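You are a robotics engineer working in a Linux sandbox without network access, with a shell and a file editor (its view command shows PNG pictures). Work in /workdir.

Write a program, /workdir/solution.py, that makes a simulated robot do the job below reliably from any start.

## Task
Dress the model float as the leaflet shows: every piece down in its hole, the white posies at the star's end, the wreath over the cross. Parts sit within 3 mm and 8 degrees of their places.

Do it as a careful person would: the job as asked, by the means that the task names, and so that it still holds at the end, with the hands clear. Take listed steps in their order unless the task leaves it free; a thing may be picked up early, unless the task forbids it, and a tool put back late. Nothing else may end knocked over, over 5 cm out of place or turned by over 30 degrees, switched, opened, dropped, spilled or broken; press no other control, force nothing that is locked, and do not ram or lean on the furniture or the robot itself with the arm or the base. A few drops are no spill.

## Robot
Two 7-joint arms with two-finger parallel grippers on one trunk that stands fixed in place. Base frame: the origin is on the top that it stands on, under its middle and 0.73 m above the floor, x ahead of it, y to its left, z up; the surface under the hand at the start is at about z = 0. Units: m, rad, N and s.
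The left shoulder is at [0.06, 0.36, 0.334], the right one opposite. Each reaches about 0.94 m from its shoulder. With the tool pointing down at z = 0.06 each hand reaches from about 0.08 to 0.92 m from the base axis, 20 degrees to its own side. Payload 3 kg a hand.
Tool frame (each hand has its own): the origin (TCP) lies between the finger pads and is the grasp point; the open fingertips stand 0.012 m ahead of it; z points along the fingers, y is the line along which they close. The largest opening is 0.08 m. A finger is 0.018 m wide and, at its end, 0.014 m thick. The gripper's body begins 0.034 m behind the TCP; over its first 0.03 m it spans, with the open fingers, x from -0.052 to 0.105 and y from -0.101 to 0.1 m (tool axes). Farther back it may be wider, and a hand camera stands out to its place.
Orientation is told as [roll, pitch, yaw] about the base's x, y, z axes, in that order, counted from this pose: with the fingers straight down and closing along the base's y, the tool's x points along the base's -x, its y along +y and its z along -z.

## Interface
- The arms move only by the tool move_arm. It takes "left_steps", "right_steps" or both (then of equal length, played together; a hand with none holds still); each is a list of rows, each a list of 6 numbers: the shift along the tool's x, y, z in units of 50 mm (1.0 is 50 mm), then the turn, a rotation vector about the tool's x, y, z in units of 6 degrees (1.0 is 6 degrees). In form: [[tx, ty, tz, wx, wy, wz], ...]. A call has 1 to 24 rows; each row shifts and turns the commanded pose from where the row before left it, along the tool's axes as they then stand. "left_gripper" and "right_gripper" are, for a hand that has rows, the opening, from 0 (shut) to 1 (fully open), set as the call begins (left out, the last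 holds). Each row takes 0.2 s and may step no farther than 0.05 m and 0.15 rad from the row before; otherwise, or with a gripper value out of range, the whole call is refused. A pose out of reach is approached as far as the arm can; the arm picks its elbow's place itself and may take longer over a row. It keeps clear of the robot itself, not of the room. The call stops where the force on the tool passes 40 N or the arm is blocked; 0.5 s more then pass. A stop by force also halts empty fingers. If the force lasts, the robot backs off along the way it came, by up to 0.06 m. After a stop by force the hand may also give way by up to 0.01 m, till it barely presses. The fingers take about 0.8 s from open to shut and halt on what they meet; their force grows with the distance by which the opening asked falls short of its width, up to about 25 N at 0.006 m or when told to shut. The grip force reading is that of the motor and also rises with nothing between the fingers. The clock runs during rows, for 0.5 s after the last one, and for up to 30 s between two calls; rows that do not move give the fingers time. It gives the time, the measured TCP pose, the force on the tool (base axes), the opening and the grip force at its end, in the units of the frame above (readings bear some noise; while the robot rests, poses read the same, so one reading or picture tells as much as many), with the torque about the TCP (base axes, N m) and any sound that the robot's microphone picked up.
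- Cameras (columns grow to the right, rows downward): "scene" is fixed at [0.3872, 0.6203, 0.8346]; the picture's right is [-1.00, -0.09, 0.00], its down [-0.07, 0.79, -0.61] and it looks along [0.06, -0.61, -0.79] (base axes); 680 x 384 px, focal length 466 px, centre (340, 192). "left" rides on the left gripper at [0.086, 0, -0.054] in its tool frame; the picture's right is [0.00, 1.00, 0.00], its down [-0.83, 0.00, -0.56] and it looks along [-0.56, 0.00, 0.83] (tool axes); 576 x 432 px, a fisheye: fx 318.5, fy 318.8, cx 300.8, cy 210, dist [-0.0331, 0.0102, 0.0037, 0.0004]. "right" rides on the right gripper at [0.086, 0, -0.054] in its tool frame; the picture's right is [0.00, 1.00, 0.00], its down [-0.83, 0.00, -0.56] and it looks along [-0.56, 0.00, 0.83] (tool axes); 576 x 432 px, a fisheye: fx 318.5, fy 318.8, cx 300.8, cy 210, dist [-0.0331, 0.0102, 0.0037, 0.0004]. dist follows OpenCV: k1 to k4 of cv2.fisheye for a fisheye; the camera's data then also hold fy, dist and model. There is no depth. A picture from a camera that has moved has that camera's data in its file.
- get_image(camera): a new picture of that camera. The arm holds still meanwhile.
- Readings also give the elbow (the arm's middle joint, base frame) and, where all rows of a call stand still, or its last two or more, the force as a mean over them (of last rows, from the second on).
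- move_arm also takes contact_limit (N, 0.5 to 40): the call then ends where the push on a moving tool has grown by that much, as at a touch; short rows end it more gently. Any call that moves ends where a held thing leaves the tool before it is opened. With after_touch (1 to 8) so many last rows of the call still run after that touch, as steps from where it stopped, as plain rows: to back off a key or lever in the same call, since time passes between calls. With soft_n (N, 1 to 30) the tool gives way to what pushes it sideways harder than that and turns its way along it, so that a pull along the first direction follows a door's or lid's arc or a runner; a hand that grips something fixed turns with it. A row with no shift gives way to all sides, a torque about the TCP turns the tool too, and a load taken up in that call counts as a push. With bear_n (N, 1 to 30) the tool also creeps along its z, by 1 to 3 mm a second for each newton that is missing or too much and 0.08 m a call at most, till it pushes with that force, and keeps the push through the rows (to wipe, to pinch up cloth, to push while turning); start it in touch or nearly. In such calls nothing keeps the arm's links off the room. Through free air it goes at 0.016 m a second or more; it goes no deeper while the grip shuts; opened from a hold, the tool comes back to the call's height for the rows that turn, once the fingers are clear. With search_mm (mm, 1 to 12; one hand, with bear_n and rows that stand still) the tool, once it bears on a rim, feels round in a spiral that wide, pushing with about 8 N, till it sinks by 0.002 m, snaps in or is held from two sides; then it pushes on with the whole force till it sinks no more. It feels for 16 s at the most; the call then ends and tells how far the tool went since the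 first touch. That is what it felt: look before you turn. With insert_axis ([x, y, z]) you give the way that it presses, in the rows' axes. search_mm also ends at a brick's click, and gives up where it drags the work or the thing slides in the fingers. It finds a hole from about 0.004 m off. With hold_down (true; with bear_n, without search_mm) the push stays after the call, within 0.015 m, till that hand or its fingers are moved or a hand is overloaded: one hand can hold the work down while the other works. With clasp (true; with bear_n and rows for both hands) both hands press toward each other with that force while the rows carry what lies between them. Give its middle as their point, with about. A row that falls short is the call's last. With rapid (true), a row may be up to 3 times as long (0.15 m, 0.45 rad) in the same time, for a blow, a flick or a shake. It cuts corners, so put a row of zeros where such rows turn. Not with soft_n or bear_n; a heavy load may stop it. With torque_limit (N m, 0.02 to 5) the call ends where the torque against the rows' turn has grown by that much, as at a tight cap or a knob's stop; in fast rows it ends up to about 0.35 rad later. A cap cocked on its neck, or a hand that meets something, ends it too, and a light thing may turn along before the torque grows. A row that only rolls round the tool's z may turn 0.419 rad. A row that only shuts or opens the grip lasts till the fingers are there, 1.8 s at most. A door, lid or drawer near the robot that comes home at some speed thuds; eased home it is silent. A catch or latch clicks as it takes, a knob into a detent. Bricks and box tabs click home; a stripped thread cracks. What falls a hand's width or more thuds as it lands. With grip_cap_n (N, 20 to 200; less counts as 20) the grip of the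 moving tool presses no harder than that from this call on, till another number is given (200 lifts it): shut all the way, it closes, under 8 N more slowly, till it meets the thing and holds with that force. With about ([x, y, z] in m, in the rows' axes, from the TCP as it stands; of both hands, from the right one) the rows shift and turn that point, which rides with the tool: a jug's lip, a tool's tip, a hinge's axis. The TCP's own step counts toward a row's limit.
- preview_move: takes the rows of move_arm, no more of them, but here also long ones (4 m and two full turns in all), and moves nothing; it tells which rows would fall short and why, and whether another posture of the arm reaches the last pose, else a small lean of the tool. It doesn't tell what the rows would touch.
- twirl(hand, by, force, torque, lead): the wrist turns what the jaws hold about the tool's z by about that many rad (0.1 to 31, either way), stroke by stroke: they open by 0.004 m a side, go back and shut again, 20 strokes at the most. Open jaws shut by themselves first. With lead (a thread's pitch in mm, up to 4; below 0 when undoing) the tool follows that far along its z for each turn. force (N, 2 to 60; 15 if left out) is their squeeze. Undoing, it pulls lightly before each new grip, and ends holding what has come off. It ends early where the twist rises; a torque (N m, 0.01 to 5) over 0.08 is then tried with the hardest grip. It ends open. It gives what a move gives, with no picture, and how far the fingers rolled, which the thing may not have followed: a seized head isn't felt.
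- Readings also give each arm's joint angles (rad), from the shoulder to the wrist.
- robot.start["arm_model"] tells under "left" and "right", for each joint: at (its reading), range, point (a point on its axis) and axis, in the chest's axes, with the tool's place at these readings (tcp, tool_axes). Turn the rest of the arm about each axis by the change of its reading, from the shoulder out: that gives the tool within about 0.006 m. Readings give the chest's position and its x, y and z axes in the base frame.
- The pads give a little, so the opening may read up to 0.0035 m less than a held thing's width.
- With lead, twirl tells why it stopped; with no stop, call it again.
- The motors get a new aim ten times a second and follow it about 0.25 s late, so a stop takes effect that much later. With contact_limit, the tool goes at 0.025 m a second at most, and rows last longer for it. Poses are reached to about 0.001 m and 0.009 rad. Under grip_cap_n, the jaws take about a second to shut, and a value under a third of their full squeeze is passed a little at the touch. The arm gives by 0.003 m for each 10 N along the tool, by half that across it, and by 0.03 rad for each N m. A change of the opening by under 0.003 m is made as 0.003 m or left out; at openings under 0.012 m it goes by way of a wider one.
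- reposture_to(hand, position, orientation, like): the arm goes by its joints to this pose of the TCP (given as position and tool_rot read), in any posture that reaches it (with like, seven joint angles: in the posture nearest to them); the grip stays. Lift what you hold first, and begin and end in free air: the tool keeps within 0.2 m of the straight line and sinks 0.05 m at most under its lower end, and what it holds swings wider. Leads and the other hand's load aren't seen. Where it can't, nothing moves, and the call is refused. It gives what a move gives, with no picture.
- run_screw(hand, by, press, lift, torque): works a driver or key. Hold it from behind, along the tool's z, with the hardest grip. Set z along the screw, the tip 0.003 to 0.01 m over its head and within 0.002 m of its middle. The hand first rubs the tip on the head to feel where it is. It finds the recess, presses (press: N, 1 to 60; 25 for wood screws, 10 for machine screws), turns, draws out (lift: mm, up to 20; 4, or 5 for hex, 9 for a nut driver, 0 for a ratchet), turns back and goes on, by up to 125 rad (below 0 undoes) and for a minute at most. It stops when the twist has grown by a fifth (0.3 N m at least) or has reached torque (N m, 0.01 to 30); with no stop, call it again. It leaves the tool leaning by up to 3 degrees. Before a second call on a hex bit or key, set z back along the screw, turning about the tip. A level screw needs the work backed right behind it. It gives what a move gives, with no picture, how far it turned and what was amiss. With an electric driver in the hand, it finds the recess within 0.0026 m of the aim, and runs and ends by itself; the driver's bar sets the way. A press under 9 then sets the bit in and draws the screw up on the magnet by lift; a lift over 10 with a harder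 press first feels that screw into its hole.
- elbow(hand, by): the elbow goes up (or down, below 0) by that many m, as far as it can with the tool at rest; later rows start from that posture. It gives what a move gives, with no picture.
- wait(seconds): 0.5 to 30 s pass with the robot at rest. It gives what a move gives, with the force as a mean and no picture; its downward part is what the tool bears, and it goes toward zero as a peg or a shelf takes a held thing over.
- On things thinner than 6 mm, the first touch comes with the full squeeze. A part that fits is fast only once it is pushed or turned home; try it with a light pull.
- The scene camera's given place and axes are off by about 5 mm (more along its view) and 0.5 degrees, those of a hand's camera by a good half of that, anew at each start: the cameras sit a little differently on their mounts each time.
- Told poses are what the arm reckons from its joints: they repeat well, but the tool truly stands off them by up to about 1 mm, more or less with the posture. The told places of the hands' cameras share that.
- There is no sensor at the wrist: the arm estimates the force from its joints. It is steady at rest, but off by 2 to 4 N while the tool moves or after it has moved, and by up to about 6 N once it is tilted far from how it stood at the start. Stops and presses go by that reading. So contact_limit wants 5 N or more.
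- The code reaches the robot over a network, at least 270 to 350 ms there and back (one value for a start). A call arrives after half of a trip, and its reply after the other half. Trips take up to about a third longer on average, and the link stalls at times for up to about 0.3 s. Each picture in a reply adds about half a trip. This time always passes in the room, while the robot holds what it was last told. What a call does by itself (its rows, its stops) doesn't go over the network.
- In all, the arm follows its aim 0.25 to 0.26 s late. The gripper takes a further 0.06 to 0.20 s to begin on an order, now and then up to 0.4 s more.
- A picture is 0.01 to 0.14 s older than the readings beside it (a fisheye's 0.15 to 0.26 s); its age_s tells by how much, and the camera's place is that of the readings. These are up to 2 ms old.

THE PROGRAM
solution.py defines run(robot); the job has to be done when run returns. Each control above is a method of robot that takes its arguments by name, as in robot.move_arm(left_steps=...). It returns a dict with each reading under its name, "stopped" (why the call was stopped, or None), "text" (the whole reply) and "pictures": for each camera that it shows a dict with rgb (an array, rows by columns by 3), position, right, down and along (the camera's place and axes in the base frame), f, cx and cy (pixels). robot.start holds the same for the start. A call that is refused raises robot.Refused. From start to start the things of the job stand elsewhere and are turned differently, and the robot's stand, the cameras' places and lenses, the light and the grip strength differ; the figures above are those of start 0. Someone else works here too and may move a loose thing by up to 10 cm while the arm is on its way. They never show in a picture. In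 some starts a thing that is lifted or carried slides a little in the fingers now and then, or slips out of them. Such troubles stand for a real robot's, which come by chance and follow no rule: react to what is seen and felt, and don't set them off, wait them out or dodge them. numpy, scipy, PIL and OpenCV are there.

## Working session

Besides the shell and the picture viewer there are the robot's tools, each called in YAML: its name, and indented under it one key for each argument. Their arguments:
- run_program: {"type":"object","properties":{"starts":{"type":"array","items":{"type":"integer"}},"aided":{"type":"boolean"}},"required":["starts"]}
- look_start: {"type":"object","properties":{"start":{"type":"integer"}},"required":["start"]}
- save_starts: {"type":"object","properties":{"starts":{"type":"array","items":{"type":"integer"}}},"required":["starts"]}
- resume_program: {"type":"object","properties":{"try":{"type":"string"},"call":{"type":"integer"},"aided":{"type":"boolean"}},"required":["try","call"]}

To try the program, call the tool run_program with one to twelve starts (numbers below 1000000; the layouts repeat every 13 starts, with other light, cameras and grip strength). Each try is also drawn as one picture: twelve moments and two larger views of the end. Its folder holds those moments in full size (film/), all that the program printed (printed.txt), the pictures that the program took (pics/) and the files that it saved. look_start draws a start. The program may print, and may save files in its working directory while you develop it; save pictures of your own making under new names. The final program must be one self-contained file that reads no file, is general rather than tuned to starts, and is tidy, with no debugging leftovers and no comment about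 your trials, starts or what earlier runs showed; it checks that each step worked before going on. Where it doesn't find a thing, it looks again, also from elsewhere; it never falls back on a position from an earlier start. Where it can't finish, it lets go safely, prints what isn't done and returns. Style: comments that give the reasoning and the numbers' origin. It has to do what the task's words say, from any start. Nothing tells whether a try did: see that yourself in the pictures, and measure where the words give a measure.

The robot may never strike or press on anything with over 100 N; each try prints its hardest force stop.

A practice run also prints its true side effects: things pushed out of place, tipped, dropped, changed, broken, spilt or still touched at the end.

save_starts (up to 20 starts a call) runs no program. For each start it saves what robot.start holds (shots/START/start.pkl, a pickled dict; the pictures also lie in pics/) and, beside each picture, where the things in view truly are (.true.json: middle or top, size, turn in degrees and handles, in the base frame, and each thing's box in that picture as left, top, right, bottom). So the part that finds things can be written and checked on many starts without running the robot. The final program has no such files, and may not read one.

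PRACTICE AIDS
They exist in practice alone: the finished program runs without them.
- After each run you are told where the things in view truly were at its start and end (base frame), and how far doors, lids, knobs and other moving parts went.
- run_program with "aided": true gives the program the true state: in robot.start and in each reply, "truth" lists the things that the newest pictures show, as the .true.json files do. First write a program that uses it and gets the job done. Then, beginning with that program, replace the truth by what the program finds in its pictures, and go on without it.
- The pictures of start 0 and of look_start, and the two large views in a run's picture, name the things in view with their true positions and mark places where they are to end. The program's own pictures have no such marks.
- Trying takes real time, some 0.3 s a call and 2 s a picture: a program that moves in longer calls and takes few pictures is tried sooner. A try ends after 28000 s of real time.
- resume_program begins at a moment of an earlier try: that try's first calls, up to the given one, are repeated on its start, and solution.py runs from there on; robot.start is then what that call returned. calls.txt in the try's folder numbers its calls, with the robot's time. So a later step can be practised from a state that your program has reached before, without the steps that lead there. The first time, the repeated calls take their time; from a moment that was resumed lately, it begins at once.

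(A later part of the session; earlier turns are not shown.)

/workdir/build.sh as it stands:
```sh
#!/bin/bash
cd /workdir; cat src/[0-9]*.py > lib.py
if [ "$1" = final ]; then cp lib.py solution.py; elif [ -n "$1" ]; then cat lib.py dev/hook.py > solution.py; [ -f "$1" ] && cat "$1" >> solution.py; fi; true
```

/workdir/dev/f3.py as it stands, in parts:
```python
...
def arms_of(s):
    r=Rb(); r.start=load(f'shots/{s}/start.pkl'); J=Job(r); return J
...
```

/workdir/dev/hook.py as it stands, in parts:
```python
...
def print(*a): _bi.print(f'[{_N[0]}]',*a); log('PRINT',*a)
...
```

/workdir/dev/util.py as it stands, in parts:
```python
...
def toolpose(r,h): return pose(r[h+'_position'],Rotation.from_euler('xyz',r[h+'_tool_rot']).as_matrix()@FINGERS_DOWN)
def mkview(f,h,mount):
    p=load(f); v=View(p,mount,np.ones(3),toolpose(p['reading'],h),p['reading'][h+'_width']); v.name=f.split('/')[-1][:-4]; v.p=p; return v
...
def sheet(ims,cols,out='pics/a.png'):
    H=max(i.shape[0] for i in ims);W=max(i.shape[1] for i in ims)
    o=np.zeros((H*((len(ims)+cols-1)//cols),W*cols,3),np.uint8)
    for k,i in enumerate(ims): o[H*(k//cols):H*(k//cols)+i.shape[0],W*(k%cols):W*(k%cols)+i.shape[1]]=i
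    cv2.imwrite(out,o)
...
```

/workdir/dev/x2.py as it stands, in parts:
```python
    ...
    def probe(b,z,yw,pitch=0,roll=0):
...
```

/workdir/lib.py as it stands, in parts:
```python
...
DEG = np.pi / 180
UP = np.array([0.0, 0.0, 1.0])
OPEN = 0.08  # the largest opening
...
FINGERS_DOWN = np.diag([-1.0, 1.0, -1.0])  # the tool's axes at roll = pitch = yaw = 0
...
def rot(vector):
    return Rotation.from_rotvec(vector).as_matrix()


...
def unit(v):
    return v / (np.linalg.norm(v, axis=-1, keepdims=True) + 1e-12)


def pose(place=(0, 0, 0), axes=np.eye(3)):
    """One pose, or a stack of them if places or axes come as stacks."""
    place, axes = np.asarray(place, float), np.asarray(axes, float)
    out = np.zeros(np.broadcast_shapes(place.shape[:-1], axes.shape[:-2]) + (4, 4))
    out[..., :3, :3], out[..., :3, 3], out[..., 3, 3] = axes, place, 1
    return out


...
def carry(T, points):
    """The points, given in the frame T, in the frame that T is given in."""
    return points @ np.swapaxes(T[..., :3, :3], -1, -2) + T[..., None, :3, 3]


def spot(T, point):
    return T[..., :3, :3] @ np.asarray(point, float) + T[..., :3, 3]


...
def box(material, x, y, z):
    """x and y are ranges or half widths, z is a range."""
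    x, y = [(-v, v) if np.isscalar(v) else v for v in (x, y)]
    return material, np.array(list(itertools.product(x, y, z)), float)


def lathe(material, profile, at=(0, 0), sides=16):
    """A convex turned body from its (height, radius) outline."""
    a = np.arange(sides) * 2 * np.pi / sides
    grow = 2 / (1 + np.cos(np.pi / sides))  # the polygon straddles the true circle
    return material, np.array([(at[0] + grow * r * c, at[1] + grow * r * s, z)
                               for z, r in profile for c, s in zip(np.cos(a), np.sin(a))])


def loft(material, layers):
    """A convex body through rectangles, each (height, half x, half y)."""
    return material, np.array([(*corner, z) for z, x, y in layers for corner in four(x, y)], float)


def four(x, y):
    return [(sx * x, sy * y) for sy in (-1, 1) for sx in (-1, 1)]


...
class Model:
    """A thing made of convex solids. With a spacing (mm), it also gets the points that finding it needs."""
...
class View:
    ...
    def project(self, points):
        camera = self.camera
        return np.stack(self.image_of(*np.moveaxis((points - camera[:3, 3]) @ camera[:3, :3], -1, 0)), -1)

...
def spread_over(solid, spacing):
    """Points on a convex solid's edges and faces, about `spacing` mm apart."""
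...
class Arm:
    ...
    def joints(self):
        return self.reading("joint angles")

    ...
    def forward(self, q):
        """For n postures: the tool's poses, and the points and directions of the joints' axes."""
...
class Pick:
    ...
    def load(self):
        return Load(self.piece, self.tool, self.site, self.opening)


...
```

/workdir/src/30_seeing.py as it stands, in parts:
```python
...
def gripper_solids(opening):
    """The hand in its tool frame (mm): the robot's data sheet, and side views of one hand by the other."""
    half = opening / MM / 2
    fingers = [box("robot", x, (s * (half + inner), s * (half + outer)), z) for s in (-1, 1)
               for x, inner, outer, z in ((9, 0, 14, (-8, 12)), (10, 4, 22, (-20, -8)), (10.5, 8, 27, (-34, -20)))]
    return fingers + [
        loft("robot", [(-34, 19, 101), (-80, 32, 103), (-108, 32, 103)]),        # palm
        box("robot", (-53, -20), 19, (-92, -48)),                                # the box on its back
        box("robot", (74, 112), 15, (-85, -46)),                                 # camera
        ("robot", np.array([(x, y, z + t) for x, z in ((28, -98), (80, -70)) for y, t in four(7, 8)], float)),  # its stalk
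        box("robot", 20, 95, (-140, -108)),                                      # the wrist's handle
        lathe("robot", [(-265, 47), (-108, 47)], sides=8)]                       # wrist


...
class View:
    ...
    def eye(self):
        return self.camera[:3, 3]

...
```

run_program:
  starts: [12]
  aided: true

```text
start 12: the program ran to its end; ended at 49 s after 107 calls; force stops 0; side effects: none; picture: runs/014_start12/film.png
truly, at the start (base frame, m): model float middle [0.455, 0.01, 0.054], turned -41.0 degrees; white posy middle [0.66, -0.297, 0.013], turned 84.0 degrees; pink posy middle [0.651, -0.383, 0.013], turned 110.0 degrees; brass knocker middle [0.743, -0.083, 0.009], turned 6.0 degrees; gilt candlestick middle [0.669, -0.211, 0.034], turned 133.0 degrees; gilt candlestick middle [0.732, -0.248, 0.026], turned 132.0 degrees; little taper middle [0.585, -0.12, 0.037], turned 133.0 degrees; little lantern middle [0.619, -0.257, 0.054], turned 133.0 degrees; little lantern middle [0.577, -0.212, 0.054], turned 133.0 degrees; little taper middle [0.535, -0.166, 0.037], turned 133.0 degrees; wooden cross middle [0.527, -0.258, 0.076], turned 133.0 degrees; yellow wreath middle [0.356, 0.205, 0.027], turned 135.0 degrees; pink posy middle [0.313, 0.249, 0.044], turned 135.0 degrees; white posy middle [0.351, 0.313, 0.013], turned -79.0 degrees; little taper middle [0.308, 0.157, 0.037], turned 135.0 degrees; gilt candlestick middle [0.057, 0.185, 0.011], turned -149.0 degrees
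truly, at the end (base frame, m): model float middle [0.455, 0.01, 0.054], turned -41.0 degrees; white posy middle [0.66, -0.297, 0.013], turned 84.0 degrees; pink posy middle [0.651, -0.383, 0.013], turned 110.0 degrees; brass knocker middle [0.743, -0.083, 0.009], turned 6.0 degrees; gilt candlestick middle [0.669, -0.211, 0.034], turned 133.0 degrees; gilt candlestick middle [0.732, -0.248, 0.026], turned 132.0 degrees; little taper middle [0.585, -0.12, 0.037], turned 133.0 degrees; little lantern middle [0.619, -0.257, 0.054], turned 133.0 degrees; little lantern middle [0.577, -0.212, 0.054], turned 133.0 degrees; little taper middle [0.535, -0.166, 0.037], turned 133.0 degrees; wooden cross middle [0.527, -0.258, 0.076], turned 133.0 degrees; yellow wreath middle [0.356, 0.205, 0.027], turned 135.0 degrees; pink posy middle [0.313, 0.249, 0.044], turned 135.0 degrees; white posy middle [0.351, 0.313, 0.013], turned -79.0 degrees; little taper middle [0.308, 0.157, 0.037], turned 135.0 degrees; gilt candlestick middle [0.057, 0.185, 0.011], turned -149.0 degrees
```

```bash
cd /workdir && cut -c1-60 runs/014_start12/log.txt | paste - - - | column -t -s$'\t'
```

```text
bash: column: command not found
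```

```bash
cd /workdir && cut -c1-40 runs/014_start12/log.txt | sed 's/robot.s body/B/; s/ether arm//; s/he other arm/A/' | paste - - - - -d'|'
```

```text
    [1] t3 l repo n0 [565.2 598.9 396.2]|    [2] t6 r move n7 [350.3  49.8 379.6]|-105 0.014 0 0 0 None B|-105 0.014 -90 0 0 None B
-105 0.014 90 0 0 None B|-90 0.014 0 0 0 154 B|-90 0.014 -90 0 0 None B|-90 0.014 90 0 0 None B
-75 0.014 0 0 0 157 B|-75 0.014 -90 0 0 208 B|-75 0.014 90 0 0 205 B|-60 0.014 0 0 0 157 B
-60 0.014 -90 0 0 209 B|-60 0.014 90 0 0 206 B|-45 0.014 0 0 0 158 B|-45 0.014 -90 0 0 209 B
-45 0.014 90 0 0 206 B|-30 0.014 0 0 0 158 B|-30 0.014 -90 0 0 209 B|-30 0.014 90 0 0 206 B
-15 0.014 0 0 0 157 B|-15 0.014 -90 0 0 208 B|-15 0.014 90 0 0 205 B|0 0.014 0 0 0 155 A
0 0.014 -90 0 0 207 B|0 0.014 90 0 0 204 B|15 0.014 0 0 0 None is stretched|15 0.014 -90 0 0 None is stretched
15 0.014 90 0 0 None B|-45 0.03 0 0 0 158 B|-45 0.03 90 0 0 206 B|-45 0.05 0 0 0 158 B
-45 0.05 90 0 0 206 B|-45 0.07 0 0 0 158 B|-45 0.07 90 0 0 206 B|-45 0.09 0 0 0 158 B
-45 0.09 90 0 0 206 B|-45 0.1 0 0 0 158 B|-45 0.1 90 0 0 206 B|-45 0.11 0 0 0 122 A
-45 0.11 90 0 0 202 B|-45 0.12 0 0 0 121 A|-45 0.12 90 0 0 170 A|-45 0.14 0 0 0 121 A
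-45 0.14 90 0 0 169 A|-45 0.014 -180 0 0 214 B|-45 0.014 -165 0 0 211 B|-45 0.014 -150 0 0 195 B
-45 0.014 -135 0 0 169 B|-45 0.014 -120 0 0 192 B|-45 0.014 -105 0 0 206 B|-45 0.014 -90 0 0 209 B
-45 0.014 -75 0 0 205 B|-45 0.014 -60 0 0 192 B|-45 0.014 -45 0 0 168 B|-45 0.014 -30 0 0 158 B
-45 0.014 -15 0 0 160 B|-45 0.014 0 0 0 158 B|-45 0.014 15 0 0 160 B|-45 0.014 30 0 0 159 B
-45 0.014 45 0 0 179 B|-45 0.014 60 0 0 194 B|-45 0.014 75 0 0 206 B|-45 0.014 90 0 0 206 B
-45 0.014 105 0 0 206 B|-45 0.014 120 0 0 194 B|-45 0.014 135 0 0 179 B|-45 0.014 150 0 0 210 B
-45 0.014 165 0 0 213 B|-45 0.014 0 15 0 143 B|-45 0.014 0 30 0 128 B|-45 0.014 0 45 0 110 B
-45 0.014 0 60 0 93 B|-45 0.05 0 85 0 110 B|-45 0.014 180 15 0 192 B|-45 0.014 180 30 0 166 B
-45 0.014 180 45 0 139 B|-45 0.014 180 60 0 112 B|-45 0.05 180 85 0 110 B|-45 0.014 90 15 0 191 B
-45 0.014 90 30 0 171 B|-45 0.014 90 45 0 153 B|-45 0.014 90 60 0 143 B|-45 0.05 90 85 0 None he shoulder)
-45 0.014 -90 15 0 190 B|-45 0.014 -90 30 0 171 B|-45 0.014 -90 45 0 153 B|-45 0.014 -90 60 0 143 B
-45 0.05 -90 85 0 122 B|-45 0.014 45 15 0 155 B|-45 0.014 45 30 0 141 B|-45 0.014 45 45 0 140 B
-45 0.014 45 60 0 133 B|-45 0.05 45 85 0 119 B|-45 0.014 135 15 0 163 B|-45 0.014 135 30 0 141 B
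-45 0.014 135 45 0 140 B|-45 0.014 135 60 0 133 B|-45 0.05 135 85 0 119 B|-45 0.014 0 10 -40 148 B
-45 0.014 0 10 -20 148 B|-45 0.014 0 10 20 148 B|-45 0.014 0 10 40 148 B|    [3] t48 r move n1 grip=0.0 [350.1  4
-45 0.014 180 45 0 140 B|-45 0.014 180 60 0 112 B|-45 0.05 180 85 0 119 B|
```

```bash
cd /workdir && cat > /tmp/e4.py <<'EOF'
from dev.sub import *
f='src/30_seeing.py'
cut(f,'        loft("robot", [(-34, 19, 101)','        box("robot", 20, 95','''        ("robot", np.vstack([loft("robot", [(-34, 18.5, 96), (-41, 20, 101), (-95, 21, 104)])[1],
                             lathe("robot", [(-108, 32)])[1]])),                 # palm
        box("robot", (-53, -20), 19, (-92, -48)),                                # the box on its back
        ("robot", np.array([(x, y, z) for x, z in ((98, -46), (111, -66), (86, -84), (72, -63)) for y in (-15, 15)], float)),  # camera
        ("robot", np.array([(x, y, z + t) for x, z in ((28, -98), (80, -70)) for y, t in four(7, 8)], float)),  # its stalk
''')
EOF
python /tmp/e4.py; ./build.sh; cat > dev/w4.py <<'EOF'
from dev.w2 import *
P=np.vstack([spread_over(s,4) for s in gripper_solids(OPEN)])
for b,z,yw,pitch,roll,r,why in load('runs/014_start12/probe.pkl'):
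    if r is None or b!=-45 or z>.02: continue
    d=np.array([np.cos(b*DEG),np.sin(b*DEG),0]); t=np.cross(UP,d)
    A=rot(t*pitch*DEG)@rot(d*roll*DEG)@rot(UP*(b+180+yw)*DEG)@FINGERS_DOWN
    Q=carry(pose(np.array([0,0,z])+d*r,A),P); R=np.where((Q[:,2]<.153)&(Q[:,2]>0),np.hypot(Q[:,0],Q[:,1]),1); k=R.argmin()
    print(yw,pitch,roll,'R=%.0f'%(R[k]*1e3),(P[k]*1e3).round(),end=' | ')
ims=[]
for f in sorted(glob.glob('runs/004_start9/h?.pkl'))[:2]:
    p=load(f); r=p['reading']; h=min(('left','right'),key=lambda h:np.linalg.norm(np.array(r[h+'_position'])-p['position'])); o='left' if h=='right' else 'right'
    v=mkview(f,h,np.eye(4)); im=cv2.resize(v.rgb[:,:,::-1],None,fx=3,fy=3,interpolation=cv2.INTER_CUBIC)
    sil(im,v,Model(gripper_solids(r[o+'_width']),spacing=None),toolpose(r,o),3); ims.append(im[400:1000,500:1250])
sheet(ims,2)
EOF
export OMP_NUM_THREADS=1 OPENBLAS_NUM_THREADS=1; python -m dev.w4
```

```text
0 0 0 R=105 [-53.   1. -89.] | -90 0 0 R=105 [ -1. 104. -95.] | 90 0 0 R=102 [  -1. -104.  -95.] | -180 0 0 R=103 [111.  -2. -66.] | -165 0 0 R=101 [111.  15. -66.] | -150 0 0 R=101 [111.  15. -66.] | -135 0 0 R=100 [ 21. 104. -95.] | -120 0 0 R=98 [ 21. 104. -95.] | -105 0 0 R=101 [ 21. 104. -95.] | -90 0 0 R=105 [ -1. 104. -95.] | -75 0 0 R=99 [-21. 104. -95.] | -60 0 0 R=98 [-21. 104. -95.] | -45 0 0 R=99 [-21. 104. -95.] | -30 0 0 R=103 [-53.  19. -92.] | -15 0 0 R=104 [-53.  19. -92.] | 0 0 0 R=105 [-53.   1. -89.] | 15 0 0 R=104 [-53. -19. -92.] | 30 0 0 R=104 [-53. -19. -92.] | 45 0 0 R=108 [ -21. -104.  -95.] | 60 0 0 R=100 [ -21. -104.  -95.] | 75 0 0 R=101 [ -21. -104.  -95.] | 90 0 0 R=102 [  -1. -104.  -95.] | 105 0 0 R=101 [  21. -104.  -95.] | 120 0 0 R=100 [  21. -104.  -95.] | 135 0 0 R=108 [  21. -104.  -95.] | 150 0 0 R=115 [111. -15. -66.] | 165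 0 0 R=103 [111. -15. -66.] | 0 15 0 R=104 [-53.   1. -48.] | 0 30 0 R=106 [-53.   1. -48.] | 0 45 0 R=104 [ -9. -40.  12.] | 0 60 0 R=88 [ -9. -40.  12.] | 180 15 0 R=102 [111.  -2. -66.] | 180 30 0 R=103 [111.  -2. -66.] | 180 45 0 R=102 [ 98.  -2. -46.] | 180 60 0 R=103 [ 98.  -2. -46.] | 90 15 0 R=104 [  -1. -101.  -41.] | 90 30 0 R=104 [  -1. -101.  -41.] | 90 45 0 R=106 [  2. -54.  12.] | 90 60 0 R=106 [  2. -54.  12.] | -90 15 0 R=103 [ -1. 101. -41.] | -90 30 0 R=104 [ -1. 101. -41.] | -90 45 0 R=106 [ 2. 54. 12.] | -90 60 0 R=106 [ 2. 54. 12.] | 45 15 0 R=100 [ -20. -101.  -41.] | 45 30 0 R=102 [ -9. -54.  12.] | 45 45 0 R=105 [ -9. -54.  12.] | 45 60 0 R=105 [ -9. -54.  12.] | 135 15 0 R=107 [  20. -101.  -41.] | 135 30 0 R=102 [  9. -54.  12.] | 135 45 0 R=105 [  9. -54.  12.] | 135 60 0 R=105 [  9. -54.  12.] | 0 10 -40 R=106 [-53.  19. -48.] | 0 10 -20 R=105 [-53.   9. -48.] | 0 10 20 R=105 [-53.  -9. -48.] | 0 10 40 R=106 [-53. -19. -48.] | 180 45 0 R=103 [ 98.  -2. -46.] | 180 60 0 R=103 [ 98.  -2. -46.] | 
```

View /workdir/pics/a.png

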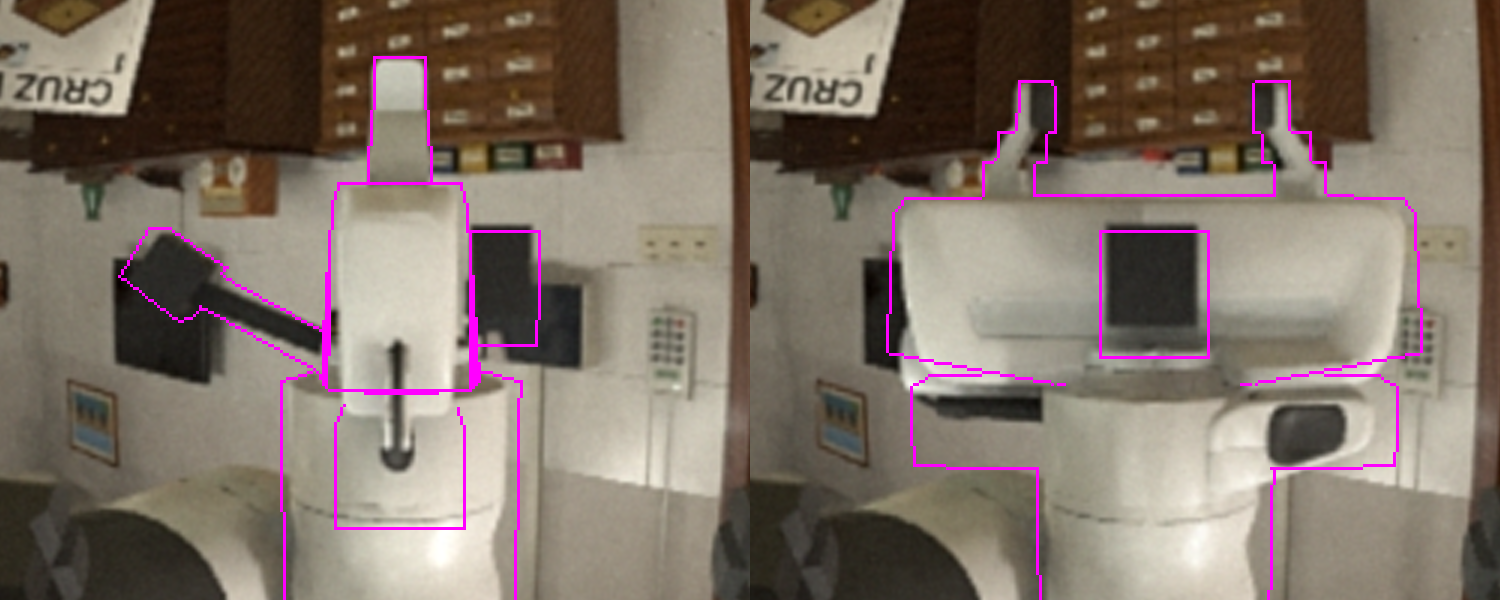

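```bash
cd /workdir && cat > dev/w5.py <<'EOF'
from dev.w2 import *
from dev.f3 import arms_of
J=arms_of(9)
def balls(arm,q):
    tools,p,a=arm.forward(q); p,a,T=p[0],a[0],tools[0]
    fore=unit(p[4]-p[3]); B=[]
    B+=[(p[1]+s*a[1]*.07,.06) for s in(-1,1)]+[(p[1]+(p[2]-p[1])*t,.06) for t in(.3,.55,.8)]
    B+=[(p[3]+s*a[3]*.055,.06) for s in(-1,1)]
    B+=[(p[4]+a[4]*d,.058) for d in(.3,.23)]
    B+=[(p[4]+a[4]*d+a[5]*e*SIDE,r) for d,e,r in((.16,.04,.05),(.08,.075,.045),(0,.075,.055))]
    B+=[(p[4],.055),(spot(T,(0,0,-.22)),.055)]
    return B
import sys
SIDE=float(sys.argv[1]); ims=[]
for f in sorted(glob.glob('runs/004_start9/h?.pkl'))[0:4:2]:
    p=load(f); r=p['reading']; h=min(('left','right'),key=lambda h:np.linalg.norm(np.array(r[h+'_position'])-p['position'])); o='left' if h=='right' else 'right'
    v=mkview(f,h,np.eye(4)); im=cv2.resize(v.rgb[:,:,::-1],None,fx=1.5,fy=1.5,interpolation=cv2.INTER_CUBIC)
    for c,rad in balls(J.arms[o=='right'],np.array([r[o+'_joint angles']])):
        n=unit(c-v.eye); u=unit(np.cross(n,UP)); w=np.cross(n,u); t=np.linspace(0,6.3,40)[:,None]
        cv2.polylines(im,[(v.project(c+rad*(u*np.cos(t)+w*np.sin(t)))*1.5).astype(np.int32)],False,(255,0,255),1,cv2.LINE_AA)
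    ims.append(im)
# the scene camera sees the left arm at the start
for s in (0,9):
    st=load(f'shots/{s}/start.pkl'); P=st['pictures']['scene']; im=cv2.resize(P['rgb'][:,:,::-1],None,fx=1.27,fy=1.27); J=arms_of(s)
    A=np.array([P['right'],P['down'],P['along']])
    for arm in J.arms:
      for c,rad in balls(arm,arm.joints[None]):
        n=unit(c-P['position']); u=unit(np.cross(n,UP)); w=np.cross(n,u); t=np.linspace(0,6.3,40)[:,None]; X=(c+rad*(u*np.cos(t)+w*np.sin(t))-P['position'])@A.T
        cv2.polylines(im,[((X[:,:2]/X[:,2:]*P['f']+(P['cx'],P['cy']))*1.27).astype(np.int32)],False,(255,0,255),1,cv2.LINE_AA)
    ims.append(im)
sheet(ims,2)
EOF
export OMP_NUM_THREADS=1 OPENBLAS_NUM_THREADS=1; python -m dev.w5 1
```

```text
(no output)
```

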